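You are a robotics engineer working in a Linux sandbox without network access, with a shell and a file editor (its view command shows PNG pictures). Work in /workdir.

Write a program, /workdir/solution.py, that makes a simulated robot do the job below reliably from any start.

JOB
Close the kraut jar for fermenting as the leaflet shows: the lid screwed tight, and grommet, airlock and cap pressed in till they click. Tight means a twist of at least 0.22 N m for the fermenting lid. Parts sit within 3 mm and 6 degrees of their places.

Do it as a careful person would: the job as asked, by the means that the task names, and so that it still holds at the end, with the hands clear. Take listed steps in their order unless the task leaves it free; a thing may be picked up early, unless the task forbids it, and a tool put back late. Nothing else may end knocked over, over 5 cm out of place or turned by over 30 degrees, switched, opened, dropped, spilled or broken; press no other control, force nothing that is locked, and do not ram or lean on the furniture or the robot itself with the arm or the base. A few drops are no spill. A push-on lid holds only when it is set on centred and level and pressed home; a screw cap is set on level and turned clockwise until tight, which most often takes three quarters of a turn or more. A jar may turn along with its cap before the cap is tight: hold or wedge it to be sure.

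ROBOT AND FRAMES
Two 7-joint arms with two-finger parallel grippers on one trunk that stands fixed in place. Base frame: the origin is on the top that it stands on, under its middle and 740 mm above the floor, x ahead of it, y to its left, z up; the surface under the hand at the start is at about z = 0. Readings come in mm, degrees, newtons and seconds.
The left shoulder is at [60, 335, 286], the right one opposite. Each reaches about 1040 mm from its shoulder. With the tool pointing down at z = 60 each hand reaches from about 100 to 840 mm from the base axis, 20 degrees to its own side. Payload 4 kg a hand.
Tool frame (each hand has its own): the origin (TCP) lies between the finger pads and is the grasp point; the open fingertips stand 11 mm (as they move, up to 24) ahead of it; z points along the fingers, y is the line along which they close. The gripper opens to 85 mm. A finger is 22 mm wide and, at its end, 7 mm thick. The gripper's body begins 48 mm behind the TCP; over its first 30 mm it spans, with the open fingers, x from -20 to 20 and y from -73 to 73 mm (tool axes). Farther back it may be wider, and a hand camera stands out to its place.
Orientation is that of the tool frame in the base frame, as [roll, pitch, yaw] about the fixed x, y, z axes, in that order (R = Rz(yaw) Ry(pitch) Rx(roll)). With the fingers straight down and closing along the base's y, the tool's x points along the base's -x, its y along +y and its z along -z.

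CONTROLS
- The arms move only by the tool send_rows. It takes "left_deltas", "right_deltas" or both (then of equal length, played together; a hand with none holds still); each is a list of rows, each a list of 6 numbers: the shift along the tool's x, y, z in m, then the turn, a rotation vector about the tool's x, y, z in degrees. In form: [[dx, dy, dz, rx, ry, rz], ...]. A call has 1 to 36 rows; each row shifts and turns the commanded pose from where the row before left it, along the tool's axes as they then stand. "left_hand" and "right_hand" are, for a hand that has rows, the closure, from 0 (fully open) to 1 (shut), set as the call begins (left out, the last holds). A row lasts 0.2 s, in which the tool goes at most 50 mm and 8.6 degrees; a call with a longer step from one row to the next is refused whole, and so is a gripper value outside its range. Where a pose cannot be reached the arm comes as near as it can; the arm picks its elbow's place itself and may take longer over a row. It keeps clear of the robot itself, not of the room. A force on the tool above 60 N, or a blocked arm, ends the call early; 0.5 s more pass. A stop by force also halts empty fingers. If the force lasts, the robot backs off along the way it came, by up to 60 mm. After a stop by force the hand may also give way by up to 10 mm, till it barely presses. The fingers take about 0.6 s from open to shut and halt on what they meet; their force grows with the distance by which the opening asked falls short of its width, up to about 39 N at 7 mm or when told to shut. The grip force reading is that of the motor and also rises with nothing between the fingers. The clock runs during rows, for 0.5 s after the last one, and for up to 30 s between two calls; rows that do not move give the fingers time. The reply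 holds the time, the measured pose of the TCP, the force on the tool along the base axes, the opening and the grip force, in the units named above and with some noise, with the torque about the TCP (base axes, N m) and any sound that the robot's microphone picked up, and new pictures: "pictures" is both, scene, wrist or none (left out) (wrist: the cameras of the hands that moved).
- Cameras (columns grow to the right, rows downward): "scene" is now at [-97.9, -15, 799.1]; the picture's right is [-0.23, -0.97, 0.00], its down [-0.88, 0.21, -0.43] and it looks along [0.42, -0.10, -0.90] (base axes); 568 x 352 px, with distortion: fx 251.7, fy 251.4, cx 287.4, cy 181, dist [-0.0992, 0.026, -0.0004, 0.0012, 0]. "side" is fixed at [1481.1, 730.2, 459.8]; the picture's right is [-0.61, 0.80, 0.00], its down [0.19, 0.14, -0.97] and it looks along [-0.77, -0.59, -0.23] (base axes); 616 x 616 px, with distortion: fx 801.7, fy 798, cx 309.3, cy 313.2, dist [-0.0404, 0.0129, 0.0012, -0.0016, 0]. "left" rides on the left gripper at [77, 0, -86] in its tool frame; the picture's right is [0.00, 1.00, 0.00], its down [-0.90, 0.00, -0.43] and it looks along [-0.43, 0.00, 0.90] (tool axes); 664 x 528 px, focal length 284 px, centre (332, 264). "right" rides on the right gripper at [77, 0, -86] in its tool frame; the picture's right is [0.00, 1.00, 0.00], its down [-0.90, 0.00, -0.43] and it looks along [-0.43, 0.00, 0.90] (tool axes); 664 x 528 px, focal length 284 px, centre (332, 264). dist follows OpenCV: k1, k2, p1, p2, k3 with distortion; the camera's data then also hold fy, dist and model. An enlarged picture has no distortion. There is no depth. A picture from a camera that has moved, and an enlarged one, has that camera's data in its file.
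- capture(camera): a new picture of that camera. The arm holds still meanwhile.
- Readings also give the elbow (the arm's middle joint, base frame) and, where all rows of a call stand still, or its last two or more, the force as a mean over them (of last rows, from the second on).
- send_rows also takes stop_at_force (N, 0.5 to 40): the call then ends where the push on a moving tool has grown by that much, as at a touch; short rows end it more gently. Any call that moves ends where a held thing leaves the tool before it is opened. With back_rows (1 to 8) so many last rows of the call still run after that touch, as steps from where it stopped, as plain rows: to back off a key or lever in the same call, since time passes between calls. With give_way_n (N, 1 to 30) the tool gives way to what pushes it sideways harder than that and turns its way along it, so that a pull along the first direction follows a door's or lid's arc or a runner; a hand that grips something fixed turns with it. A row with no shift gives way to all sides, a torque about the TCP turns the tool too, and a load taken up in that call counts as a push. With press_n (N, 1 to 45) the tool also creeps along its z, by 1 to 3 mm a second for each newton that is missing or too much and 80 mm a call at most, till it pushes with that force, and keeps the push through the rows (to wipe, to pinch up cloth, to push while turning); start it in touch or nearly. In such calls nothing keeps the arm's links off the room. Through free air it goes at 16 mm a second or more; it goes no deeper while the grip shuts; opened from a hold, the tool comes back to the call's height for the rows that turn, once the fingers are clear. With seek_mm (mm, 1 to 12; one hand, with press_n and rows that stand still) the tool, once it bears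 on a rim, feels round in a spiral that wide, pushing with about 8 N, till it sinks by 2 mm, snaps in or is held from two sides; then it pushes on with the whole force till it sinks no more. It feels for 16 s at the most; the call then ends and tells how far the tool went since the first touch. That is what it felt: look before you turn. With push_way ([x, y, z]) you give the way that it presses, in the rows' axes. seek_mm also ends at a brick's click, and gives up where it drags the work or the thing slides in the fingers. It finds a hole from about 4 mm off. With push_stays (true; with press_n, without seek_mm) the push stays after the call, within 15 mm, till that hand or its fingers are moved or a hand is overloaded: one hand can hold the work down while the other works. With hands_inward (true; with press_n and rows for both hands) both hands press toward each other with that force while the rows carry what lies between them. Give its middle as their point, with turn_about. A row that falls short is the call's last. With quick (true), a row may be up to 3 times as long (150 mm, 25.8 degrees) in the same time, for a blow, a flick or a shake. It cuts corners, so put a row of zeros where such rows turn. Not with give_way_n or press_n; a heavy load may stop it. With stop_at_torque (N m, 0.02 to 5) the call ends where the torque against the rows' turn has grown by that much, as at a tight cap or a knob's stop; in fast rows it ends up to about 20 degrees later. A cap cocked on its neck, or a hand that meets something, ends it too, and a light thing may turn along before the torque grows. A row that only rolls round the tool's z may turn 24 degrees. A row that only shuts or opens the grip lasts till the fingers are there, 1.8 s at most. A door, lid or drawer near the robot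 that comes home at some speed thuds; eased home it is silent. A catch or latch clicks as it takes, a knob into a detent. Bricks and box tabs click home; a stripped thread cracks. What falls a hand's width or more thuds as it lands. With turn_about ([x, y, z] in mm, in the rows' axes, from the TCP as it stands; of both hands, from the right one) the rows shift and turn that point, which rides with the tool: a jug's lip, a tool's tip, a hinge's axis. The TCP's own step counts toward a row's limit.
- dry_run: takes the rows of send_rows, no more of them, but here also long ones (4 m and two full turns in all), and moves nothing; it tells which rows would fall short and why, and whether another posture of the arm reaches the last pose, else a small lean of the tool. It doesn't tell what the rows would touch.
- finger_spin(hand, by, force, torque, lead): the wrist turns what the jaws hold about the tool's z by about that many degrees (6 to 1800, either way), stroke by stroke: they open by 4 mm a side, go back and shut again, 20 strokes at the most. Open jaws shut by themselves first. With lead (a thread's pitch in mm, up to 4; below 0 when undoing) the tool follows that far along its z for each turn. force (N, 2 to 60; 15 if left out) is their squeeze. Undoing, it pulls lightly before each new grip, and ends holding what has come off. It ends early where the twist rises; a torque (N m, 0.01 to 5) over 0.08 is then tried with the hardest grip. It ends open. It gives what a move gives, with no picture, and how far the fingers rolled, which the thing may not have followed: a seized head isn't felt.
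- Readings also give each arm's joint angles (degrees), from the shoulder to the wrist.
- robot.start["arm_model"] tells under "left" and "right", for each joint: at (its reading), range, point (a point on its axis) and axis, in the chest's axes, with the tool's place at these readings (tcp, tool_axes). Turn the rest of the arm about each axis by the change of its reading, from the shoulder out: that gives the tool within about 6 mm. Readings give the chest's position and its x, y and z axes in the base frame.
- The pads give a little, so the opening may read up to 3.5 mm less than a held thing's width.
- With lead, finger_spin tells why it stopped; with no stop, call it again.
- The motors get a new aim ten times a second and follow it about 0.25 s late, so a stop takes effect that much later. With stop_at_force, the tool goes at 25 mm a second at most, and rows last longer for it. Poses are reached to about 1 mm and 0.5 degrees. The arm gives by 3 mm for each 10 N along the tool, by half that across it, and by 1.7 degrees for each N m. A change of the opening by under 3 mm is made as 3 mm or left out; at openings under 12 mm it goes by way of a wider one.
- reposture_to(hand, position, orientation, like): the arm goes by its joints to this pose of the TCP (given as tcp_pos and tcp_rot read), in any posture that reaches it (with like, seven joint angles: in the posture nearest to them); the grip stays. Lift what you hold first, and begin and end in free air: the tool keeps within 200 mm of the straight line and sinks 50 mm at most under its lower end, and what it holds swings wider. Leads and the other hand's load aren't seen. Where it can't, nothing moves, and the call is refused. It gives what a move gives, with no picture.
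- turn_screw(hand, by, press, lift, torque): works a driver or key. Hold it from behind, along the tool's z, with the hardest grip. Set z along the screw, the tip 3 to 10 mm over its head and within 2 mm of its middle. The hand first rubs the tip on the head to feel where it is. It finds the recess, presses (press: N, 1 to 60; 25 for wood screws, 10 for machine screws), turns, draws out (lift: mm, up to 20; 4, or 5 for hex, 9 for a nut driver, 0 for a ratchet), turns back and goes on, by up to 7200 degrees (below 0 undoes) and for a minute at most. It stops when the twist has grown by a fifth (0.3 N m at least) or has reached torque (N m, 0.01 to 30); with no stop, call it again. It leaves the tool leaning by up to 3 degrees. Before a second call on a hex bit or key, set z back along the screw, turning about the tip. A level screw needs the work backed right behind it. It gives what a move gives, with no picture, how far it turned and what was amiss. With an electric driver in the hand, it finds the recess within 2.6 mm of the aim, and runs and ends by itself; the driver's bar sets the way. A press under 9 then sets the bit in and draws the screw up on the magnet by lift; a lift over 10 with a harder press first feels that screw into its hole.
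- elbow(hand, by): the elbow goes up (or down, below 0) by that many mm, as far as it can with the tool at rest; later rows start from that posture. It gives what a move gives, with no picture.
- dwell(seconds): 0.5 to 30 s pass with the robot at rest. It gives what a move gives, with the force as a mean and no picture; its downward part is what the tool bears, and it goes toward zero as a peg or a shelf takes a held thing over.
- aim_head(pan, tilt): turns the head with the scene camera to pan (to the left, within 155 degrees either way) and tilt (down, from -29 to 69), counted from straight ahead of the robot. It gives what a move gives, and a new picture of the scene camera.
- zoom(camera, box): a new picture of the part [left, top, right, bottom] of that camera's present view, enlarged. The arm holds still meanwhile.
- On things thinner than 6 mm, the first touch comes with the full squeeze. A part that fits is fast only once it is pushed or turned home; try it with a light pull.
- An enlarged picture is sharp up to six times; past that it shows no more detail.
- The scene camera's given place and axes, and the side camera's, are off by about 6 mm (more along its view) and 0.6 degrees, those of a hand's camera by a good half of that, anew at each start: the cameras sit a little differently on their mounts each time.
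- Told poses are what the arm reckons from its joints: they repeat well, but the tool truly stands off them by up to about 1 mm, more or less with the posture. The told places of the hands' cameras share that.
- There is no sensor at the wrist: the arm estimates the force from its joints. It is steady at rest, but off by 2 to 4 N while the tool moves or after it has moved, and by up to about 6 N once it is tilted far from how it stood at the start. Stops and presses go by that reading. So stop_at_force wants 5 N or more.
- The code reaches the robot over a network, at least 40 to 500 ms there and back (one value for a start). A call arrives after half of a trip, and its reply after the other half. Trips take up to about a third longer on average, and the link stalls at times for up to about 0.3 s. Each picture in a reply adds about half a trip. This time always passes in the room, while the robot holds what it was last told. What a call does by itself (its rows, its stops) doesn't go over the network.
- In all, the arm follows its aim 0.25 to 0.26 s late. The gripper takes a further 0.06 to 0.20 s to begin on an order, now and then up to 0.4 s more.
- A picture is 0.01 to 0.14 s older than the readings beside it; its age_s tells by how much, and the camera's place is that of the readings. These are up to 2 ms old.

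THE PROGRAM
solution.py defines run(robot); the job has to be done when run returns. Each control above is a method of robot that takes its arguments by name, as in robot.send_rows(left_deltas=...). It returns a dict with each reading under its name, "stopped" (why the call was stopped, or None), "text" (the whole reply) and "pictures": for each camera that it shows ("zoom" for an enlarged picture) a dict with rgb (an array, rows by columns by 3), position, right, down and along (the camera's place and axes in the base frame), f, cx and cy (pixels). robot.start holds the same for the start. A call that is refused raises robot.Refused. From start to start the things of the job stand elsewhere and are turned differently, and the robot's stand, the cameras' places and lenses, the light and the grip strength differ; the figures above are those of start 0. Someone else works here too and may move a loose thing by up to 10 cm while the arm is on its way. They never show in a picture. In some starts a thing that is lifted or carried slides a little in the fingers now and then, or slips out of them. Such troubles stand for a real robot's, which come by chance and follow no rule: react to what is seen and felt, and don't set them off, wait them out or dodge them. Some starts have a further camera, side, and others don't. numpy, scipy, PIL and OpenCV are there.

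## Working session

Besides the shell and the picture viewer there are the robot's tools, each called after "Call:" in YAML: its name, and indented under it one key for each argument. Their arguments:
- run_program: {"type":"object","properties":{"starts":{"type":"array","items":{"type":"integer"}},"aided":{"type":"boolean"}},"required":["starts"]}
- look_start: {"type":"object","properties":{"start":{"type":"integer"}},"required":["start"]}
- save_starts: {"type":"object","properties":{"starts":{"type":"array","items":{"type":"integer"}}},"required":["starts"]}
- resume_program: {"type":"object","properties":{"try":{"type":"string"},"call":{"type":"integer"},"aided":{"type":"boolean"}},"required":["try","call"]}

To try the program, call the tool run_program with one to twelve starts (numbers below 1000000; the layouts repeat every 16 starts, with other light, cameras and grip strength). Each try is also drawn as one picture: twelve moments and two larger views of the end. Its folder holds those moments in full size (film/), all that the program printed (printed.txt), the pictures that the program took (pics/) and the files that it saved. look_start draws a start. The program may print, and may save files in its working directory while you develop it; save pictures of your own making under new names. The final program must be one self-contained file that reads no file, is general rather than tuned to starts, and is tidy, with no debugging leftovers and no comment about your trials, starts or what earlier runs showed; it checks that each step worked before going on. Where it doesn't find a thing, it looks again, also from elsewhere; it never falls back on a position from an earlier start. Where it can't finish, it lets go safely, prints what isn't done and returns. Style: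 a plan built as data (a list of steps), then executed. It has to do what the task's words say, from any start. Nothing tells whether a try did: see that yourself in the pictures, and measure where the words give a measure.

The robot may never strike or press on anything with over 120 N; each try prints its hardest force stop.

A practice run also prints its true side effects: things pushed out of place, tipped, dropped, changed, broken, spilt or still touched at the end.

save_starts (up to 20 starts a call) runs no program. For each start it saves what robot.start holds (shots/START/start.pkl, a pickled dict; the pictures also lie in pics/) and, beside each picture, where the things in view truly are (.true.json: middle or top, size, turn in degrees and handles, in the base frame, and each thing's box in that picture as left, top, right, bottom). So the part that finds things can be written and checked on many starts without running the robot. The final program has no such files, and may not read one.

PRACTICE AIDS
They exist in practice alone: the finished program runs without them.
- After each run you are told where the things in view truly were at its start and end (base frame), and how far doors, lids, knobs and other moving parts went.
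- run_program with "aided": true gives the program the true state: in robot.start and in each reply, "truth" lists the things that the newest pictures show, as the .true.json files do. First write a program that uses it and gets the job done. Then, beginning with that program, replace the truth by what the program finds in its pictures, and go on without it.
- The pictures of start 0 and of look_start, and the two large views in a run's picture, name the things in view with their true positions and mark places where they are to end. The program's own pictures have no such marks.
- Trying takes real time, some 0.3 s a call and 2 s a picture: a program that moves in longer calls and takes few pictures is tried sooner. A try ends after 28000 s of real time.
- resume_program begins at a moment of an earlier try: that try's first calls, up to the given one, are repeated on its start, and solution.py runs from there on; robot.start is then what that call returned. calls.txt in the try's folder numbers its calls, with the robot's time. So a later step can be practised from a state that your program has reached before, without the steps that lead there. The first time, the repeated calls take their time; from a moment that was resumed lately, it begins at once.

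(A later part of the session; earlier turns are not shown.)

```bash
cd /workdir/dev; cat p3_view.py p4_find.py
```

```text
# ----------------------------------------------------------------------------- pictures

TABLE_RGB = vec(165, 135, 100)


class Mount:
    """How a camera truly sits, against the place that is told for it, and how it renders the table."""

    def __init__(self):
        self.error = np.zeros(6)
        self.table_rgb = None

    def correct(self, told):
        return told @ Pose(self.error[:3], turn(self.error[3:]))


class View:
    """One picture, free of distortion, with its camera and the fingers that stand in its way."""

    def __init__(self, picture, mount, tool=None, gap=None):
        self.f, self.centre = picture["f"], vec(picture["cx"], picture["cy"])
        self.rgb = np.ascontiguousarray(picture["rgb"])
        if picture.get("dist") is not None:
            lens = np.array([[self.f, 0, self.centre[0]], [0, picture.get("fy", self.f), self.centre[1]], [0, 0, 1]])
            plain = lens.copy()
            plain[1, 1] = self.f
            self.rgb = cv2.undistort(self.rgb, lens, np.array(picture["dist"], float), None, plain)
        u, _, vt = np.linalg.svd(np.c_[picture["right"], picture["down"], picture["along"]])
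        self.told = Pose(picture["position"], u @ vt)
        self.mount, self.tool, self.gap = mount, tool, gap
        self.size = np.array(self.rgb.shape[1::-1])
        self.smooth = cv2.GaussianBlur(np.sqrt(self.rgb.astype(np.float32) / 255), (0, 0), 0.8)
        self.table_rgb = mount.table_rgb = self.table_colour()

    def table_colour(self):
        """The table's colour just ahead of the robot; a narrow view keeps what its camera saw last."""
        places = np.mgrid[100:700:12, -200:200:12, 0:1].reshape(3, -1).T
        places = places[self.shows(places)]
        last = self.mount.table_rgb
        if len(places) < 60 or (last is not None and self.f > self.size[0]):
            return TABLE_RGB if last is None else last
        colours = self.sample(self.project(places)[None], self.rgb)[0] + 1.0
        if last is not None:
            ratios = np.log(colours / last)
            colours = colours[(np.ptp(ratios, axis=1) < 0.2) & (np.abs(ratios[:, 1]) < 0.5)]
        return np.median(colours, 0) if len(colours) >= 40 else last

    @cached_property
    def hsv(self):
        """Hue (-60 to 300), saturation and brightness, balanced so that the table has brightness 1."""
        balanced = self.smooth ** 2 * (255 * TABLE_RGB / self.table_rgb / TABLE_RGB[0]).astype(np.float32)
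        hsv = cv2.cvtColor(balanced, cv2.COLOR_RGB2HSV)
        hsv[..., 0] = (hsv[..., 0] + 60) % 360 - 60
        return hsv

    def coloured(self, colour):
        low, high = np.array(colour, float).T
        return cv2.inRange(self.hsv, low, high) > 0

    @property
    def camera(self):
        return self.mount.correct(self.told)

    def project(self, points, camera=None):
        local = (camera or self.camera).local(points)
        return local[..., :2] / np.maximum(local[..., 2:], 1.0) * self.f + self.centre - 0.5

    def on_level(self, pixels, z):
        """Where the rays through these pixels meet the height z."""
        camera, pixels = self.camera, np.asarray(pixels, float)
        rays = np.concatenate([(pixels + 0.5 - self.centre) / self.f, np.ones(pixels.shape[:-1] + (1,))], -1)
        rays = rays @ camera.R.T
        return camera.p + rays * (z - camera.p[2]) / np.minimum(rays[..., 2:], -1e-3)

    def scale(self, point):
        """Pixels per mm at a point."""
        return self.f / max(self.camera.local(point)[2], 1.0)

    def shows(self, points, border=2):
        pixels = self.project(points)
        inside = ((pixels > border) & (pixels < self.size - 1 - border)).all(-1)
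        if self.tool is None:
            return inside
        return inside & ~behind_fingers(self.tool.local(points), self.tool.local(self.camera.p), self.gap)

    def sample(self, pixels, image=None):
        pixels = np.asarray(pixels, np.float32)
        flat = pixels.reshape(-1, pixels.shape[-2], 2)
        image = self.smooth if image is None else image
        values = cv2.remap(image, flat[..., 0], flat[..., 1], cv2.INTER_LINEAR, borderMode=cv2.BORDER_REPLICATE)
        return values.reshape(pixels.shape[:-1] + image.shape[2:])

    def cover(self, shape, pose):
        """The mask of the pixels that a thing covers."""
        mask = np.zeros(self.rgb.shape[:2], np.uint8)
        camera = pose.inverse() @ self.camera
        faces = shape.faces
        for face in self.project(faces, camera) if isinstance(faces, np.ndarray) else [self.project(f, camera) for f in faces]:
            cv2.fillConvexPoly(mask, np.round(np.clip(face, -4000, 4000) * 8).astype(np.int32), 1, shift=3)
        return mask > 0


def tip_reach(gap):
    """How far the fingertips stand ahead of the TCP at an opening."""
    return np.sqrt(57.5 ** 2 - (gap / 2 - 5) ** 2) - 32.6


def finger_boxes(gap):
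    """Pad, backing, knuckle, links and body of both fingers as (low, high) corners in the tool frame."""
    y, tip = gap / 2, tip_reach(gap)
    one = np.array([[(-11, y, tip - 38), (11, y + 7, tip)],
                    [(-7.5, y + 7, tip - 43), (7.5, y + 14, tip - 6)],
                    [(-14, y - 1, tip - 56), (14, y + 31, tip - 38)],
                    [(-20, min(y, 0.6 * y + 4), -60), (20, 61 + 0.28 * y, tip - 56)],
                    [(-20, 0, -100), (20, 61 + 0.28 * y, -56)]])
    other = one.copy()
    other[:, :, 1] = -one[:, ::-1, 1]
    return np.concatenate([one, other])


def behind_fingers(points, eye, gap):
    """Which points (tool frame) the gripper hides from its own camera."""
    boxes = finger_boxes(gap) + vec(-0.8, 0.8)[:, None]
    way = (points - eye)[..., None, None, :] + 1e-9
    crossings = (boxes - eye) / way
    enter, leave = crossings.min(-2).max(-1), crossings.max(-2).min(-1)
    return ((enter < leave) & (enter < 1) & (leave > 0)).any(-1)


# ----------------------------------------------------------------------------- fitting shapes to edges

EDGE_FLOOR = 0.006


def in_sight(view, points, screens):
    """Which points are in the picture and not behind the fingers or one of the screens: (shape, pose) pairs."""
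    seen = view.shows(points)
    for shape, pose in screens:
        seen &= ~shape.hides(pose.local(points), pose.local(view.camera.p))
    return seen


def visible_edges(view, shape, pose, screens=()):
    """A thing's edge points in view: in its own frame, in the picture, and their normals there."""
    points, tangents = shape.outline(pose.local(view.camera.p))
    placed = pose.carry(points)
    seen = in_sight(view, placed, screens)
    pixels = view.project(placed[seen])
    along = view.project(pose.carry(points + 0.1 * tangents)[seen]) - pixels
    along /= np.linalg.norm(along, axis=1, keepdims=True) + 1e-12
    return points[seen], pixels, along[:, ::-1] * [1, -1]


def edge_profiles(view, pixels, normals, reach):
    """How sharply the colour changes at whole-pixel steps along each normal."""
    steps = np.arange(-reach - 1, reach + 2)
    across = pixels[:, None] + normals[:, None] * steps[:, None]
    along = normals[:, None, ::-1] * [1, -1]
    colours = sum(view.sample(across + along * side) for side in (-1.5, 0, 1.5)) / 3
    change = (colours[:, 2:] - colours[:, :-2]) / 2
    grey = change.mean(-1, keepdims=True)
    return np.sqrt(grey[..., 0] ** 2 + 3 * ((change - grey) ** 2).sum(-1))


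def nearest_edges(view, pixels, normals, reach):
    """For each point, the offset along its normal to the likeliest edge, and how clear that edge is."""
    reach = int(np.ceil(reach)) + 1
    strength = edge_profiles(view, pixels, normals, reach)
    before, middle, after = strength[:, :-2], strength[:, 1:-1], strength[:, 2:]
    steps = np.arange(1 - reach, reach)
    clear = np.where((middle > before) & (middle >= after), middle ** 2 / (middle ** 2 + EDGE_FLOOR ** 2), 0)
    best = (clear * np.sqrt(middle) * np.exp(-(steps / reach) ** 2 * 2)).argmax(1)
    rows = np.arange(len(pixels))
    a, b, c = before[rows, best], middle[rows, best], after[rows, best]
    return steps[best] + np.clip((a - c) / (2 * np.minimum(a - 2 * b + c, -1e-9)), -0.5, 0.5), clear[rows, best]


def fit_edges(sights, place, spread, reaches, screens=()):
    """Least squares on edges; gives the poses and the unknowns. sights: (view, shape) pairs; place(x) gives the
    shapes' poses; spread: how far each unknown is expected from zero; reaches: search widths in mm, round by round."""
    spread = np.array(spread, float)
    x = np.zeros(len(spread))
    for reach in reaches:
        found = []
        for (view, shape), pose in zip(sights, place(x)):
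            points, pixels, normals = visible_edges(view, shape, pose, screens)
            width = max(2.0, reach * view.scale(pose.carry(shape.middle)))
            offsets, clear = nearest_edges(view, pixels, normals, width) if len(points) else (np.zeros(0),) * 2
            found.append((points, normals, pixels + normals * offsets[:, None], clear, np.full(len(points), width)))

        def misses(values):
            return np.concatenate([((view.project(pose.carry(f[0])) - f[2]) * f[1]).sum(1)
                                   for (view, _), pose, f in zip(sights, place(values), found)])

        clear, width = (np.concatenate([f[i] for f in found]) for i in (3, 4))
        miss = misses(x)
        slopes = np.array([(misses(x + 0.01 * axis) - miss) / 0.01 for axis in np.eye(len(x))]).T
        step = np.zeros(len(x))
        for softness in (1.0, 0.6, 0.4, 0.3):
            weights = clear / (1 + ((miss + slopes @ step) / (softness * width)) ** 2) ** 2 / (0.5 * width) ** 2
            step = -np.linalg.solve(slopes.T @ (slopes * weights[:, None]) + np.diag(spread ** -2),
                                    slopes.T @ (weights * miss) + x / spread ** 2)
        x = x + step
    return place(x), x


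def edge_support(view, shape, pose, screens=()):
    """The share of a thing's visible edges that the picture bears out."""
    points, pixels, normals = visible_edges(view, shape, pose, screens)
    if len(points) < 20:
        return 0.0
    width = max(1.2, 0.4 * view.scale(pose.carry(shape.middle)))
    offsets, clear = nearest_edges(view, pixels, normals, 2 * width)
    return float(np.mean(clear * (np.abs(offsets) < width)))


def edge_votes(view, shape, pose, shifts, spacing, screens):
    """How much edge the outline meets under each of these shifts."""
    points, _, normals = visible_edges(view, shape, pose, screens)
    if len(points) < 20:
        return np.zeros(len(shifts))
    every = 1 + len(points) // 250
    points, normals = points[::every], normals[::every]
    width = max(1.0, spacing * view.scale(pose.carry(shape.middle)))
    soft = view.smooth if width < 1.3 else cv2.GaussianBlur(view.smooth, (0, 0), 0.6 * width)
    moved = view.project(pose.carry(points) + shifts[:, None])
    change = (view.sample(moved + normals * width, soft) - view.sample(moved - normals * width, soft)) / 2
    grey = change.mean(-1, keepdims=True)
    strength = np.sqrt(grey[..., 0] ** 2 + 3 * ((change - grey) ** 2).sum(-1))
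    return (strength / (strength + 4 * EDGE_FLOOR)).mean(1)


def slide_to_edges(views, shape, pose, ways, reach, screens=()):
    """The pose, shifted along two directions by up to reach mm, whose outline meets the most edges."""
    scale = max(view.scale(pose.carry(shape.middle)) for view in views)
    ticks = np.linspace(-reach, reach, int(np.clip(reach * scale, 5, 14)) * 2 + 1)
    shifts = np.stack(np.meshgrid(ticks, ticks), -1).reshape(-1, 2) @ np.array(ways)
    votes = sum(edge_votes(view, shape, pose, shifts, ticks[1] - ticks[0], screens) for view in views)
    return pose.shifted(shifts[votes.argmax()]) if votes.any() else pose


LEVEL = (vec(1, 0, 0), vec(0, 1, 0))
FINE = (2.5, 1.5, 1.0, 0.6, 0.4, 0.4)


def fit_pose(views, shape, pose, spread, reaches=FINE, screens=()):
    """Refine a pose; spread gives the play in x, y, z (mm) and about them (degrees), 0 where it is fixed."""
    free = np.flatnonzero(spread)

    def place(x):
        step = np.zeros(6)
        step[free] = x
        return [pose.nudged(step, shape.middle)] * len(views)

    return fit_edges([(view, shape) for view in views], place, np.array(spread)[free], reaches, screens)[0][0]


# ----------------------------------------------------------------------------- finding things

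@dataclass
class Sighting:
    view: View
    pose: Pose
    score: float


def share_in_view(view, shape, pose, screens=()):
    outline = shape.outline(pose.local(view.camera.p))[0]
    return len(visible_edges(view, shape, pose, screens)[0]) / max(len(outline), 1)


def match(view, thing, pose, screens=()):
    """From 0 to 1: how well the picture shows the thing at that pose, by its edges and its colour."""
    if share_in_view(view, thing.shape, pose, screens) < 0.4:
        return 0.0
    support = edge_support(view, thing.shape, pose, screens)
    skin = pose.carry(thing.shape.skin)
    pixels = view.project(skin[in_sight(view, skin, [(thing.shape, pose), *screens])]).round().astype(int)
    share = view.coloured(thing.colour)[pixels[:, 1], pixels[:, 0]].sum() / max(len(pixels), 1)
    return support * float(np.interp(share, (0.05, 0.4), (0.85 if thing.dark_hole else 0.0, 1.0)))


def on_table(places):
    distances = np.hypot(places[..., 0], places[..., 1])
    return (distances > 62) & (distances < 1150) & (places[..., 0] > -150)


def blobs(view, mask, z, least, most):
    """The patches of a mask that would cover between least and most mm^2 at the height z: (place, patch)."""
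    count, labels, stats, centres = cv2.connectedComponentsWithStats(mask.astype(np.uint8))
    places = view.on_level(centres, z)
    depths = view.camera.local(places)[:, 2]
    areas = stats[:, 4] * (depths / view.f) ** 2 * depths / np.linalg.norm(places - view.camera.p, axis=1)
    good = (areas > least) & (areas < most) & (stats[:, 4] > 5) & on_table(places) & view.shows(places)
    return [(places[i], labels == i) for i in sorted(np.flatnonzero(good[1:]) + 1, key=lambda i: -areas[i])]


def likely_places(view, thing, ignore):
    """Where patches of the thing's colour, or dark spots like its hole, lie in a picture."""
    shape = thing.shape
    plan = np.pi * shape.radius ** 2
    mask = cv2.morphologyEx((view.coloured(thing.colour) & ~ignore).astype(np.uint8), cv2.MORPH_OPEN, np.ones((2, 2)))
    found = blobs(view, mask, shape.height / 2, 0.12 * plan, 2 * plan + 4 * shape.radius * shape.height)[:6]
    if thing.dark_hole:
        value = view.hsv[..., 2]
        size = int(28 * view.scale(view.on_level(view.size / 2, 0))) | 1
        dark = value < 0.72 * cv2.morphologyEx(value, cv2.MORPH_CLOSE, np.ones((size + 4, size + 4)))
        for place, _ in blobs(view, dark & ~ignore, shape.height, 30, 260):
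            around = np.median(view.sample(view.project(place + ring(14, 0)[0])[None], view.hsv)[0], 0)
            if 10 < around[0] < 36 and around[2] > 0.55:
                found.append((place, None))
    return found


def first_guesses(view, thing, place, patch, tilt):
    """The resting poses at a place that are worth fitting."""
    shape = thing.shape
    if isinstance(shape, Prism):
        return [shape.resting(place, 0, yaw) for yaw in (0, 22, 45, 68)]
    if tilt % 180 == 0:
        return [shape.resting(place, tilt)]
    if patch is None:
        return []
    rated = []
    for yaw in range(0, 360, 18):
        pose = shape.resting(place, tilt, yaw)
        cover = cv2.moments(view.cover(shape, pose).astype(np.uint8))
        if cover["m00"]:
            pose = pose.shifted(place - view.on_level(vec(cover["m10"], cover["m01"]) / cover["m00"], place[2]))
            cover = view.cover(shape, pose)
            rated.append((np.count_nonzero(cover & patch) / np.count_nonzero(cover | patch), yaw, pose))
    rated.sort(key=lambda entry: -entry[0])
    opposite = [entry for entry in rated if abs(wrap(entry[1] - rated[0][1])) > 120]
    return [pose for overlap, _, pose in rated[:1] + opposite[:1] if overlap > 0.35]


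def settle(views, shape, pose, reach, screens=()):
    """Fit a resting thing: it may shift over its support and turn about the upright."""
    turns = isinstance(shape, Prism) or abs(pose.z[2]) < 0.99
    pose = slide_to_edges(views, shape, pose, LEVEL, reach, screens)
    return fit_pose(views, shape, pose, (3, 3, 0, 0, 0, 10 if turns else 0), (3, 2, 1.2, 0.7, 0.4), screens)


def sightings(view, thing, tilts, ignore, near=None, within=np.inf):
    """All places in one picture where the thing seems to rest, the best first."""
    found = []
    for place, patch in likely_places(view, thing, ignore):
        if near is not None and np.hypot(*(place - near)[:2]) > within:
            continue
        for tilt in tilts:
            for guess in first_guesses(view, thing, place, patch, tilt):
                if share_in_view(view, thing.shape, guess) > 0.6:
                    pose = settle([view], thing.shape, guess, 5 if patch is None else 6 + thing.shape.radius / 4)
                    found.append(Sighting(view, pose, match(view, thing, pose)))
    return sorted((s for s in found if s.score > 0.5), key=lambda s: -s.score)


def agreed(found, shape):
    """Of sightings from several pictures, those of the one place that has the most support: one per picture."""
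    middles = np.array([s.pose.carry(shape.middle) for s in found]).reshape(-1, 3)
    groups = []
    for middle in middles:
        close = [s for s, other in zip(found, middles) if np.linalg.norm(other - middle) < 22]
        groups.append(list({id(s.view): s for s in sorted(close, key=lambda s: s.score)}.values()))
    return max(groups, key=lambda group: sum((s.score - 0.45) ** 2 for s in group), default=[])


def best_fit(thing, group):
    """The resting pose that suits all pictures of a group of sightings best, and how well."""
    views, guesses = [s.view for s in group], []
    for s in sorted(group, key=lambda s: -s.score):
        if all(angle_between(s.pose.z, guess.z) > 25 for guess in guesses):
            guesses.append(s.pose)
    fits = [settle(views, thing.shape, guess, 6) for guess in guesses]
    return max(((np.mean([match(view, thing, pose) for view in views]), pose) for pose in fits), key=lambda fit: fit[0])


def fit_raised(views, shape, pose, screens, play=3.0, reach=5.0):
    """Fit a part on the jar, where it may also stand high or lean."""
    pose = slide_to_edges(views, shape, pose, LEVEL, reach, screens)
    return fit_pose(views, shape, pose, (2, 2, play, 1.5 * play, 1.5 * play, 0), (play,) + FINE, screens)


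def fit_in_hand(view, part, held):
    """A held part's pose in the tool frame, and how well it matches. Between the pads it may have slid or tipped,
    and rubber is squashed."""
    tool, shape, soft = view.tool, part.shape, part.grip.squeeze_to > 0

    def squashed(extra=0.0):
        return tool @ Pose(R=np.diag([1, min(1, view.gap / part.grip.width - 0.02) + extra if soft else 1, 1]))

    def moved(start, x):
        return start.nudged(x[:6], start.local(vec(0, 0, 12)))

    fits = []
    for tip, reach in ((0, 0), (0, 16), (12, 16), (-12, 16), (25, 16), (-25, 16), (40, 16), (-40, 16)):
        start = moved(held, vec(0, 0, 0, 0, tip, 0))
        if reach:
            shift = slide_to_edges([view], shape, squashed() @ start, tool.R.T[::2], reach).p - (squashed() @ start).p
            start = start.shifted(shift @ tool.R)
        (pose,), x = fit_edges([(view, shape)], lambda x: [squashed(x[6]) @ moved(start, x)], (2, 0.5, 2, 2, 5, 2, 0.02), FINE)
        fits.append((match(view, part, pose) - 0.002 * (abs(tip) + reach), moved(start, x)))
        if fits[-1][0] > 0.78:
            break
    return max(fits, key=lambda fit: fit[0])


def jar_place(views):
    """The middle of the largest patch of kraut, or None."""
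    places = []
    for view in views:
        mask = cv2.morphologyEx(view.coloured(JAR.colour).astype(np.uint8), cv2.MORPH_OPEN, np.ones((3, 3)))
        patches = blobs(view, mask, 65, 2500, 22000)
        if patches:
            places.append(min(patches, key=lambda found: np.median(view.hsv[found[1], 0]))[0])
    return np.median(places, 0) * [1, 1, 0] if places else None


def fit_jar(views, place):
    """The jar's pose from several pictures at once, as its glass shows too many edges for one."""
    shape = JAR.shape
    guesses = [slide_to_edges(views, shape, shape.resting(place, 0, yaw), LEVEL, 16) for yaw in range(0, 90, 10)]
    pose = max(guesses, key=lambda guess: sum(edge_votes(v, shape, guess, np.zeros((1, 3)), 1.2, ()) for v in views))
    return fit_pose(views, shape, pose, (2, 2, 0, 0, 0, 5), (1.5, 1.2, 0.8, 0.6, 0.4, 0.4))


def find_leaflet(views, jar):
    """The leaflet's pose, or None: a white board that faces the jar, with bare table round its foot."""
    board = LEAFLET.shape
    inner = vec(board.radius, board.depth, board.height) * [(x, h, h) for x in np.linspace(-0.92, 0.92, 7)
                                                           for h in (0.06, 0.3, 0.6, 0.9)]
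    outer = np.array([(x, -18, 0) for x in np.linspace(-200, 200, 7)] + [(x, y, 0) for x in (-230, 230) for y in (0, 25)])
    whites = [cv2.blur(view.coloured(WHITE).astype(np.float32), (7, 7)) for view in views]

    def best(grid):
        along = np.c_[np.cos(np.radians(grid[:, 2])), np.sin(np.radians(grid[:, 2])), 0 * grid[:, 2]]
        axes = np.stack([along, np.cross(UP, along), np.tile(UP, (len(grid), 1))], 1)
        means = []
        for probes in (inner, outer):
            points = probes @ axes + (grid * [1, 1, 0])[:, None]
            total, weight = 0.0, 0.0
            for view, white in zip(views, whites):
                pixels = view.project(points)
                seen = ((pixels > 0) & (pixels < view.size * [1, 1 if view.tool is None else 0.6])).all(-1)
                total, weight = total + view.sample(pixels, white) * seen, weight + seen
            means.append(((total + 0.15) / (weight + 0.3)).mean(1))
        scores = means[0] - means[1]
        return grid[scores.argmax()], scores.max()

    coarse = np.mgrid[-100:1000:20, -700:700:20, -50:51:10].reshape(3, -1).T.astype(float)
    away = coarse[:, :2] - jar[:2]
    coarse[:, 2] += np.degrees(np.arctan2(away[:, 1], away[:, 0])) - 90
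    coarse = coarse[np.abs(np.linalg.norm(away, axis=1) - 370) < 230]
    rough = max((best(part) for part in np.array_split(coarse, 8)), key=lambda found: found[1])[0]
    (x, y, yaw), score = best(rough + np.mgrid[-30:31:5, -30:31:5, -10:11:2].reshape(3, -1).T)
    if score < 0.4:
        return None
    return fit_pose(views, board, Pose((x, y, 0), turn(UP * yaw)), (15, 15, 0, 0, 0, 3), (14, 10, 7, 5))


def calibrate(mount, groups):
    """Set a hand camera's mount so that its sightings of each standing thing meet in one place."""
    marks = []
    for index, (shape, group) in enumerate(groups):
        for s in group:
            if s.view.mount is mount and share_in_view(s.view, shape, s.pose) > 0.9:
                middle = fit_pose([s.view], shape, s.pose, (3, 3, 5, 0, 0, 0), (1.5, 1, 0.6, 0.4)).carry(shape.middle)
                seen = s.view.camera.local(middle)
                marks.append((index, s.view, s.pose.carry(shape.middle), seen[:2] / seen[2]))
    starts = {index: middle for index, _, middle, _ in marks}

    def misses(x):
        mount.error = x[:6]
        moves = x[6:].reshape(-1, 2)
        seen = [(view.camera.local(starts[index] + vec(*moves[index], 0)), ray) for index, view, _, ray in marks]
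        return np.r_[np.ravel([at[:2] - ray * at[2] for at, ray in seen]), x[:3] / 20, x[3:6] / 2, x[6:] / 100]

    mount.error = least_squares(misses, np.zeros(6 + 2 * len(groups)), loss="soft_l1", f_scale=0.3).x[:6]
    return len(marks)
```

```bash
cd /workdir/dev; cat p5_arm.py p6_room.py
```

```text
# ----------------------------------------------------------------------------- the arms

class Setback(Exception):
    """Something did not work out, and the step has to be taken up again."""


class Stuck(Exception):
    """The job cannot be finished."""


class Chain:
    """The joints of one arm: where its links stand at given angles, and which angles reach a pose."""

    def __init__(self, model, chest):
        self.at, self.limits = np.array(model["at"]), np.array(model["range"])
        self.points = chest.carry(model["point"])
        self.axes = np.array([chest.R @ unit(np.array(axis)) for axis in model["axis"]])
        self.tool = chest @ Pose(model["tcp"], np.array(model["tool_axes"]).T)
        points, axes, tools = self.place(np.zeros((1, 7)))
        self.signs = np.sign([axes[0, joint, 1 if joint % 2 else 2] for joint in range(7)])
        self.upright_tool = tools[0].R
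        self.shoulder = vec(*points[0, 0, :2], points[0, 1, 2])
        self.upper, self.fore, self.hand = np.diff(np.r_[points[0, 1::2, 2], tools[0].p[2]])

    def place(self, postures):
        """For each posture: a point and the axis of every joint, and the tool's pose."""
        R, shift = np.tile(np.eye(3), (len(postures), 1, 1)), np.zeros((len(postures), 3))
        points, axes = [], []
        for point, axis, change in zip(self.points, self.axes, (np.asarray(postures) - self.at).T):
            points.append(R @ point + shift)
            axes.append(R @ axis)
            R = R @ Rotation.from_rotvec(np.outer(change, axis), degrees=True).as_matrix()
            shift = points[-1] - R @ point
        return np.stack(points, 1), np.stack(axes, 1), [Pose(*frame) @ self.tool for frame in zip(shift, R)]

    def margin(self, posture):
        return float(np.minimum(posture - self.limits[:, 0], self.limits[:, 1] - posture).min())

    def solve(self, tool, swivel=0.0, like=np.zeros(7)):
        """Elbow-up angles for a tool pose, or None; swivel turns the upper arm out of the wrist's direction."""
        wrist = tool.p - tool.z * self.hand - self.shoulder
        first = wrap(bearing(wrist) + swivel)
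        out = wrist @ heading(first)
        cosine = (wrist @ wrist + self.upper ** 2 - self.fore ** 2) / (2 * self.upper * np.hypot(out, wrist[2]))
        if abs(cosine) > 1:
            return None
        second = bearing((wrist[2], out)) - np.degrees(np.arccos(cosine))
        R = turn(UP * first) @ turn((0, second, 0))
        fore = R.T @ wrist - UP * self.upper
        third, fourth = bearing(fore), angle_between(UP, fore)
        rest = (R @ turn(UP * third) @ turn((0, fourth, 0))).T @ tool.R @ self.upright_tool.T
        fifth, sixth, seventh = bearing(rest[:, 2]), angle_between(UP, rest[:, 2]), bearing(rest[2] * [-1, 1, 0])
        postures = [wrap(vec(first, second, third, fourth, fifth + flip, sixth * side, seventh + flip)) * self.signs
                    for flip, side in ((0, 1), (180, -1))]
        return min((q for q in postures if self.margin(q) > 4), key=lambda q: np.abs(q - like).sum(), default=None)

    def swivel(self, posture):
        wrist = self.place([posture])[0][0, 5] - self.shoulder
        return wrap(posture[0] * self.signs[0] - bearing(wrist))


class Link:
    """The robot with its newest readings. clicks counts the fits heard to snap home, less those heard to pop out."""

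    def __init__(self, robot):
        self.robot, self.readings, self.clicks = robot, dict(robot.start), 0

    def call(self, control, **arguments):
        reply = getattr(self.robot, control)(**arguments)
        self.readings.update(reply)
        heard = str(reply.get("heard", ""))
        self.clicks += heard.count("snap") - heard.count("pop")
        return reply


class Arm:
    """One arm with its gripper and camera. aim is the pose last commanded, way_out the pose in free air that it
    went in from, and held the pose of the part in its fingers, in the tool frame."""

    STILL = [0.0] * 6
    GIVE = 0.6    # mm by which the aim lies deeper than the tool for each newton that it presses
    SPLAY = 0.25  # the share of a downward push that the yielding joints turn outward

    def __init__(self, link, side):
        self.link, self.side, self.mount = link, side, Mount()
        chest = Pose(link.readings["chest position"], np.array(link.readings["chest axes"]).T)
        self.chain = Chain(link.readings["arm_model"][side], chest)
        self.aim, self.way_out, self.part, self.held, self.last_view = self.pose, None, None, None, None

    def reading(self, name):
        return np.array(self.link.readings[f"{self.side}_{name}"], float)

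    @property
    def pose(self):
        return Pose(self.reading("tcp_pos"), Rotation.from_euler("xyz", self.reading("tcp_rot"), degrees=True).as_matrix())

    @property
    def posture(self):
        return self.reading("joint angles")

    @property
    def gap(self):
        return float(self.reading("finger_gap"))

    def still_holds(self):
        grip = self.part.grip
        squeezing = self.reading("grip_force") > 2
        return bool(squeezing and (grip.squeeze_to or grip.width) * 0.4 < self.gap < grip.width + 15)

    def outcome(self, reply):
        """Why a call ended early, if it did. A lost part is a setback."""
        stopped = reply["stopped"]
        if stopped:
            self.aim = self.pose
        if self.part is not None and not self.still_holds():
            part, self.part = self.part, None
            raise Setback(f"the {part.name} left the fingers")
        return stopped

    def send(self, rows, **options):
        return self.outcome(self.link.call("send_rows", **{f"{self.side}_deltas": rows}, **options))

    def rows_to(self, target, pace):
        step = self.aim.step_to(target)
        count = int(max(1, np.ceil(np.linalg.norm(step[:3]) / pace), np.ceil(np.linalg.norm(step[3:]) / 6)))
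        frames = [self.aim.nudged(step * row / count).R for row in range(count)]
        return [np.r_[R.T @ step[:3] / 1000 / count, R.T @ step[3:] / count].tolist() for R in frames]

    def move(self, target, pace=30.0, stop_at_force=None):
        """Go straight to a pose. With stop_at_force, tell whether a touch ended the way."""
        options = {"stop_at_force": stop_at_force} if stop_at_force else {}
        for _ in range(8):
            rows, rest = self.rows_to(target, pace), self.aim.step_to(target)
            self.aim = self.aim.nudged(rest * min(1, 36 / len(rows)))
            stopped = self.send(rows[:36], **options)
            if stopped and stop_at_force and "as was asked" in stopped:
                return True
            if stopped and "left the tool" not in stopped:
                raise Setback(f"the {self.side} arm was {stopped}")
            if not stopped and len(rows) <= 36:
                if stop_at_force or np.linalg.norm(self.pose.p - target.p) < 2.5:
                    return False
                self.aim = self.pose
        raise Setback(f"the {self.side} arm does not get on")

    def swing(self, tool, posture):
        """Go by the joints to a pose in free air."""
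        reply = self.link.call("reposture_to", hand=self.side, position=tool.p.tolist(),
                               orientation=roll_pitch_yaw(tool.R), like=posture.tolist())
        self.aim = tool
        stopped = self.outcome(reply)
        if stopped and "left the tool" not in stopped:
            raise Setback(f"the {self.side} arm was {stopped}")

    def open_to(self, gap):
        self.send([self.STILL], **{f"{self.side}_hand": float(np.clip(1 - gap / 85, 0, 1))})

    def grip(self, part, pose):
        """Shut the fingers on a part that rests at a pose; they draw it to their middle."""
        grip = part.grip
        self.open_to(grip.squeeze_to)
        if not (grip.squeeze_to or grip.width) - 4.5 < self.gap < grip.width + 3:
            raise Setback(f"the fingers shut to {self.gap:.0f} mm and not on the {part.name}")
        held = self.pose.inverse() @ pose
        aside = held.carry(UP * grip.level)[1]
        self.part, self.held = part, held.shifted(vec(0, np.sign(aside) * grip.beside - aside, 0))

    def let_go(self):
        part, self.part = self.part, None
        self.open_to(max(self.gap, part.grip.width) + 10)

    def back_out(self):
        if self.way_out is not None:
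            way_out, self.way_out = self.way_out, None
            self.move(way_out)

    def press(self, force, splay=SPLAY):
        """Push down with a force, which stays on until the next move. Aiming inward keeps side loads off the work."""
        way = unit(splay * unit((self.chain.shoulder - self.pose.p) * [1, 1, 0]) - UP)
        self.send([self.STILL] * 5, press_n=force, push_way=(way @ self.aim.R).tolist())
        self.aim = Pose(self.pose.p + way * self.GIVE * force, self.aim.R)

    def look(self):
        picture = self.link.call("capture", camera=self.side)["pictures"][self.side]
        self.last_view = View(picture, self.mount, self.pose, self.gap)
        return self.last_view

    def look_closely(self, point, radius):
        """An enlarged picture of what lies within a radius of a point."""
        wide, camera = self.last_view, self.pose @ self.last_view.tool.inverse() @ self.last_view.camera
        half = np.minimum(max(45, radius * wide.f / camera.local(point)[2]) / wide.size[1], 0.5) * wide.size
        middle = np.clip(wide.project(point, camera), half, wide.size - half)
        box = np.r_[middle - half, middle + half].round().astype(int).tolist()
        return View(self.link.call("zoom", camera=self.side, box=box)["pictures"]["zoom"], self.mount, self.pose, self.gap)


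# ----------------------------------------------------------------------------- room to move

class Solid:
    """A box, or with one number for its plan a cylinder, between two heights of a frame."""

    def __init__(self, frame, plan, low, high):
        self.frame = frame @ Pose(UP * (low + high) / 2)
        self.half = np.r_[plan, (high - low) / 2]
        self.extent = np.abs(self.frame.R) @ self.half[[0, -2, -1]]

    @classmethod
    def rod(cls, a, b, radius):
        return cls(Pose(a, turn_onto(UP, b - a)), radius, -0.7 * radius, np.linalg.norm(b - a) + 0.7 * radius)

    def distance(self, points):
        local = np.abs(self.frame.local(points))
        if len(self.half) == 2:
            local = np.c_[np.hypot(local[:, 0], local[:, 1]), local[:, 2]]
        over = local - self.half
        return np.linalg.norm(np.maximum(over, 0), axis=1) + np.minimum(over.max(1), 0)


def clearance(solids, points, radii=0.0, enough=40.0):
    """The least distance between solids and balls, counted up to what is enough."""
    low, high = points.min(0) - np.max(radii) - enough, points.max(0) + np.max(radii) + enough
    near = [s for s in solids if (s.frame.p + s.extent > low).all() and (s.frame.p - s.extent < high).all()]
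    return min([enough] + [(solid.distance(points) - radii).min() for solid in near])


def solids_of(thing, pose):
    shape = thing.shape
    if thing is JAR:
        return [Solid(pose, (65, 65), 0, 29), Solid(pose, (48, 48), 0, 108), Solid(pose, 42, 0, 135)]
    if thing is LEAFLET:
        sheet = pose @ Pose(R=turn_onto(UP, vec(0, shape.depth, shape.height)))
        behind = pose @ Pose((0, 300, 0))
        return [Solid(sheet @ Pose((0, 50, 0)), (shape.radius + 12, 62), 0, np.hypot(shape.depth, shape.height) + 12),
                Solid(behind, (shape.radius + 60, 105), 0, 1500)]
    if isinstance(shape, Prism):
        return [Solid(pose, shape.offsets[:2], 0, shape.height)]
    return [Solid(pose, r, z, z_next + 1) for (r, z), (r_next, z_next) in zip(shape.profile, shape.profile[1:])
            if r == r_next > 0 and z_next > z]


HEAD_POLE = [Solid(Pose(), 53, 0, 60), Solid(Pose((-30, 0, 0)), (100, 29), 0, 105),
             Solid.rod(vec(0, 0, 100), vec(-90, 0, 780), 30), Solid(Pose((-110, 0, 0)), 100, 700, 900)]
CAMERA_BOXES = np.array([[(40, -15, -120), (99, 15, -83)], [(-45, -46, -165), (81, 46, -135)],
                         [(-56, -25, -122), (40, 25, -81)]])


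def hand_cloud(gap, part=None, held=None):
    """Points (x, y, z, radius) that stand for a gripper and what it holds, in the tool frame."""
    pieces = []
    for low, high in np.concatenate([finger_boxes(gap), CAMERA_BOXES]):
        slim = low[2] > -35 and high[2] > 0
        counts = np.ceil((high - low) / (9 if slim else 21)).astype(int) + 1
        grid = np.stack(np.meshgrid(*map(np.linspace, low, high, counts)), -1).reshape(-1, 3)
        pieces.append(np.c_[grid, np.full(len(grid), 0 if slim else 4)])
    if part is not None:
        rims = held.carry(np.vstack([ring(r, z, 16)[0] for r, z in part.shape.profile]))
        pieces.append(np.c_[rims, np.zeros(len(rims))])
    return np.vstack(pieces)


@dataclass
class Reach:
    """A checked way for an arm to a tool pose: straight in from the hover pose."""

    arm: Arm
    tool: Pose
    hover: Pose
    posture: np.ndarray
    cost: float
    opening: float = 85.0


class Room:
    """Where everything is, and the ways for the arms through it."""

    def __init__(self, arms):
        self.arms, self.where, self.stack = arms, {}, [JAR]
        self.marks = [arm.chain.shoulder[:2] for arm in arms]

    def parking(self, arm):
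        """The pose in which an arm waits: high, ahead of its shoulder, with the elbow straight up."""
        shoulder = arm.chain.shoulder
        tool = Pose((shoulder[0] + 240, shoulder[1] - 40 * np.sign(shoulder[1]), 400), hand_axes(0))
        return tool, arm.chain.solve(tool)

    def note(self, thing, pose):
        self.where[thing] = pose
        corners = pose.carry(thing.shape.faces[0]) if thing is LEAFLET else [pose.p]
        self.marks += [corner[:2] for corner in corners]

    def beyond_known(self, points):
        """How far points lie outside the part of the table that things were seen on, where walls may stand."""
        hull = cv2.convexHull(np.array(self.marks + [(0, 0)], np.float32))[:, 0].astype(float)
        normals = (np.roll(hull, -1, 0) - hull)[:, ::-1] * [1, -1]
        normals /= np.linalg.norm(normals, axis=1, keepdims=True)
        return (points[:, :2] @ normals.T - (normals * hull).sum(1)).max(1)

    def solids(self, arm, skip=()):
        """All that the arm has to keep off while the other arm is parked."""
        solids = HEAD_POLE + [s for thing, pose in self.where.items() if thing not in skip for s in solids_of(thing, pose)]
        for other in self.arms:
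            solids.append(Solid(Pose(other.chain.shoulder * [1, 1, 0]), 52, 0, other.chain.shoulder[2]))
            if other is not arm:
                tool, posture = self.parking(other)
                joints = [*other.chain.place([posture])[0][0, 1::2], tool.p - 100 * tool.z]
                solids += [Solid.rod(a, b, 70) for a, b in zip(joints, joints[1:])] + [Solid(tool, 110, -170, 30)]
        return solids

    def leeway(self, arm, postures, cloud, solids, tools=None):
        """Over some postures: the least distance to a solid, the least height, the most beyond the known table."""
        joints, _, reckoned = arm.chain.place(postures)
        tools = tools or reckoned
        shoulder, elbow, wrist = joints[:, 1], joints[:, 3], joints[:, 5]
        flange = np.array([tool.p - 145 * tool.z for tool in tools])
        links = np.vstack([a + share * (b - a) for a, b, start in ((shoulder, elbow, 0.45), (elbow, wrist, 0), (wrist, flange, 0))
                           for share in np.linspace(start, 1, 6)])
        hand = np.vstack([tool.carry(cloud[:, :3]) for tool in tools])
        bodies = (links, np.repeat([58, 54, 46], 6 * len(tools))), (hand, np.tile(cloud[:, 3], len(tools)))
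        return (min(clearance(solids, points, radii) for points, radii in bodies),
                min((points[:, 2] - radii).min() for points, radii in bodies),
                max((self.beyond_known(points) + radii).max() for points, radii in bodies))

    def reach(self, arm, tool, hover, cloud, solids, least=3.0):
        """The way from a hover pose to a tool pose with its cost, or None where it is out of reach or blocked."""
        tools = [hover.nudged(hover.step_to(tool) * share) for share in (0, 0.4, 0.7, 1)]
        hand, radii = np.vstack([pose.carry(cloud[:, :3]) for pose in tools]), np.tile(cloud[:, 3], len(tools))
        hand_clear, best = clearance(solids, hand, radii), None
        if hand_clear < least or (hand[:, 2] - radii).min() < -0.5:
            return None
        for swivel in (0, 20, -20, 40, -40):
            if best is not None and best.cost < 0.25 * abs(swivel) + 10 + max(0, 30 - hand_clear):
                break
            postures = [arm.chain.solve(hover, swivel)]
            for pose in tools[1:]:
                postures.append(None if postures[-1] is None else arm.chain.solve(pose, swivel, postures[-1]))
            if postures[-1] is None or np.abs(np.diff(postures, axis=0)).max() > 30:
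                continue
            clear, height, beyond = self.leeway(arm, postures, cloud[::9], solids, tools)
            margin, bent = min(map(arm.chain.margin, postures)), min(abs(q[3]) for q in postures)
            if clear >= least and height > -0.5 and beyond < 260 and bent > 14:
                cost = (max(0, 30 - min(clear, hand_clear)) + 0.6 * max(0, 25 - margin) + 0.5 * max(0, 45 - bent)
                        + 0.25 * abs(swivel) + 0.15 * max(0, beyond - 60) + 0.02 * abs(postures[0][6]))
                if best is None or cost < best.cost:
                    best = Reach(arm, tool, hover, postures[0], cost)
        return best

    def stopovers(self, arm, ends):
        """Postures that a route may pass: its ends raised and drawn in, and high ones with the fingers down."""
        chain, found = arm.chain, []
        for posture, tool in zip(ends, chain.place(ends)[2]):
            inward = unit((chain.shoulder - tool.p) * [1, 1, 0])
            for rise, back in ((60, 0), (150, 0), (260, 0), (60, 80), (150, 150), (100, -100)):
                found.append(chain.solve(tool.shifted(UP * rise + inward * back), chain.swivel(posture), posture))
            for way in (-inward, heading(-25 * np.sign(chain.shoulder[1]))):
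                for distance in (320, 500):
                    high = chain.solve(Pose(chain.shoulder * [1, 1, 0] + way * distance + UP * 390, hand_axes(bearing(way))))
                    found.append(np.r_[high[:6], posture[6]])
        return [posture for posture in found if posture is not None]

    def route(self, arm, start, goal, cloud, skip=(), barred=()):
        """Postures that lead to the goal by straight lines in the joints, clear of everything; None if there are none."""
        solids = self.solids(arm, skip)
        ends = [start, goal]
        nodes = ends + self.stopovers(arm, ends)
        at_ends = np.array([self.leeway(arm, [end], cloud, solids) for end in ends])

        def free(a, b):
            if any(np.abs(nodes[a] - one).max() < 3 and np.abs(nodes[b] - other).max() < 3 for one, other in barred):
                return False
            touched = at_ends[[end for end in (0, 1) if end in (a, b)]]
            count = int((np.abs(nodes[b] - nodes[a]) / (4, 4, 4, 4, 6, 6, 12)).max()) + 2
            clear, height, beyond = self.leeway(arm, np.linspace(nodes[a], nodes[b], count), cloud, solids)
            return (clear >= min([30, *touched[:, 0] - 3]) and height >= min([50, *touched[:, 1] - 3])
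                    and beyond <= max(130, *at_ends[:, 2]) + 25)

        queue, done = [(0.0, [0])], set()
        while queue:
            _, way = heapq.heappop(queue)
            if way[-1] in done or (len(way) > 1 and not free(*way[-2:])):
                continue
            if way[-1] == 1:
                return [nodes[index] for index in way[1:]]
            done.add(way[-1])
            for onward in set(range(len(nodes))) - done:
                longer = way + [onward]
                hops = np.abs(np.diff([nodes[index] for index in longer + [1]], axis=0))
                heapq.heappush(queue, (hops.max(1).sum() + 0.2 * hops.sum() + 25 * len(longer), longer))
        return None


# ----------------------------------------------------------------------------- ways to take and to put a part

YAWS = range(0, 360, 15)
HOVER = 85.0


def stands(pose):
    return pose.z[2] > 0.9


def grasps(part, pose, lean, roll, opening):
    """Tool poses that take a part where it rests. The wrist leans along the fingers' width; round a lying part it rolls."""
    grip = part.grip
    point = pose.carry(UP * grip.level)
    depth = grip.bite if stands(pose) else point[2] - 3.5
    for yaw in YAWS if stands(pose) else bearing(pose.z) + vec(0, 180):
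        R = turn(pose.z * roll) @ hand_axes(yaw, lean)
        aside = -11 * R[2, 0]
        bite = min(12, (depth - (11 - abs(aside)) * abs(R[2, 0]) - (opening / 2 + 7) * abs(R[2, 1])) / -R[2, 2])
        for beside in {grip.beside, -grip.beside} if bite > 0.5 else ():
            yield Pose(point - R @ vec(aside, beside, tip_reach(grip.width) - bite), R)


def ways_to_take(room, part, leans, slack=18.0):
    """All checked reaches for a part, the best first; slack is the play between it and the open fingers."""
    pose, opening, found = room.where[part], part.grip.width + slack, []
    cloud, skip = hand_cloud(opening), [part] + (room.stack if pose.p[2] > 60 else [])
    rolls = (0,) if stands(pose) or slack > 10 else (0, 22, -22)
    for arm in room.arms:
        solids = room.solids(arm, skip)
        for lean, roll in product(leans, rolls):
            for tool in grasps(part, pose, lean, roll, opening):
                reach = room.reach(arm, tool, tool.shifted(-HOVER * tool.z), cloud, solids)
                if reach is not None:
                    sight = np.linspace(reach.hover.carry((77, 0, -86)), pose.carry(part.shape.middle), 20)
                    reach.cost += max(0, 25 - clearance(solids, sight)) + 0.015 * np.abs(reach.posture - arm.posture).sum()
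                    reach.cost += (0.9 if stands(pose) else 0.15) * abs(lean) + 0.5 * abs(roll)
                    reach.opening = opening
                    found.append(reach)
    return sorted(found, key=lambda reach: reach.cost)


def way_to_put(room, arm, start, part, held, goal, rise):
    """The best reach with a clear route that brings a held part down to a goal, which may turn about the upright."""
    from_above = (goal @ held.inverse()).z[2] < -0.85
    solids = room.solids(arm, [part] + (room.stack if from_above and goal.p[2] > 60 else []))
    cloud, found = hand_cloud(part.grip.width + 10), []
    for yaw in YAWS:
        placed = goal.nudged(np.r_[0, 0, 0, UP * yaw], part.shape.middle)
        tool = placed @ held.inverse()
        reach = room.reach(arm, tool, tool.shifted(UP * rise), cloud, solids)
        if reach is not None:
            reach.cost += 0.02 * np.abs(reach.posture - start).sum()
            found.append(reach)
    laden = hand_cloud(part.grip.width, part, held)
    return next((reach for reach in sorted(found, key=lambda reach: reach.cost)[:5]
                 if room.route(arm, start, reach.posture, laden, [part])
                 and room.route(arm, reach.posture, room.parking(arm)[1], cloud, [part])), None)


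def free_places(room, arm, part):
    """Open places on the table that are easy to reach, the best first."""
    places = np.mgrid[150:700:25, -300:301:25, 15:16].reshape(3, -1).T.astype(float)
    solids = room.solids(arm, [part])
    space = np.min([solid.distance(places) for solid in solids], 0) - part.shape.radius
    costs = (np.maximum(0, 90 - space) + np.maximum(0, 180 - np.linalg.norm(places - room.where[JAR].p, axis=1))
             + sum(0.3 * np.maximum(0, np.abs(np.linalg.norm((places - a.chain.shoulder)[:, :2], axis=1) - 450) - 80)
                   * (1 if a is arm else 0.3) for a in room.arms))
    usable = (space > 25) & (room.beyond_known(places) < -10)
    return places[usable][np.argsort(costs[usable])] * [1, 1, 0]
```

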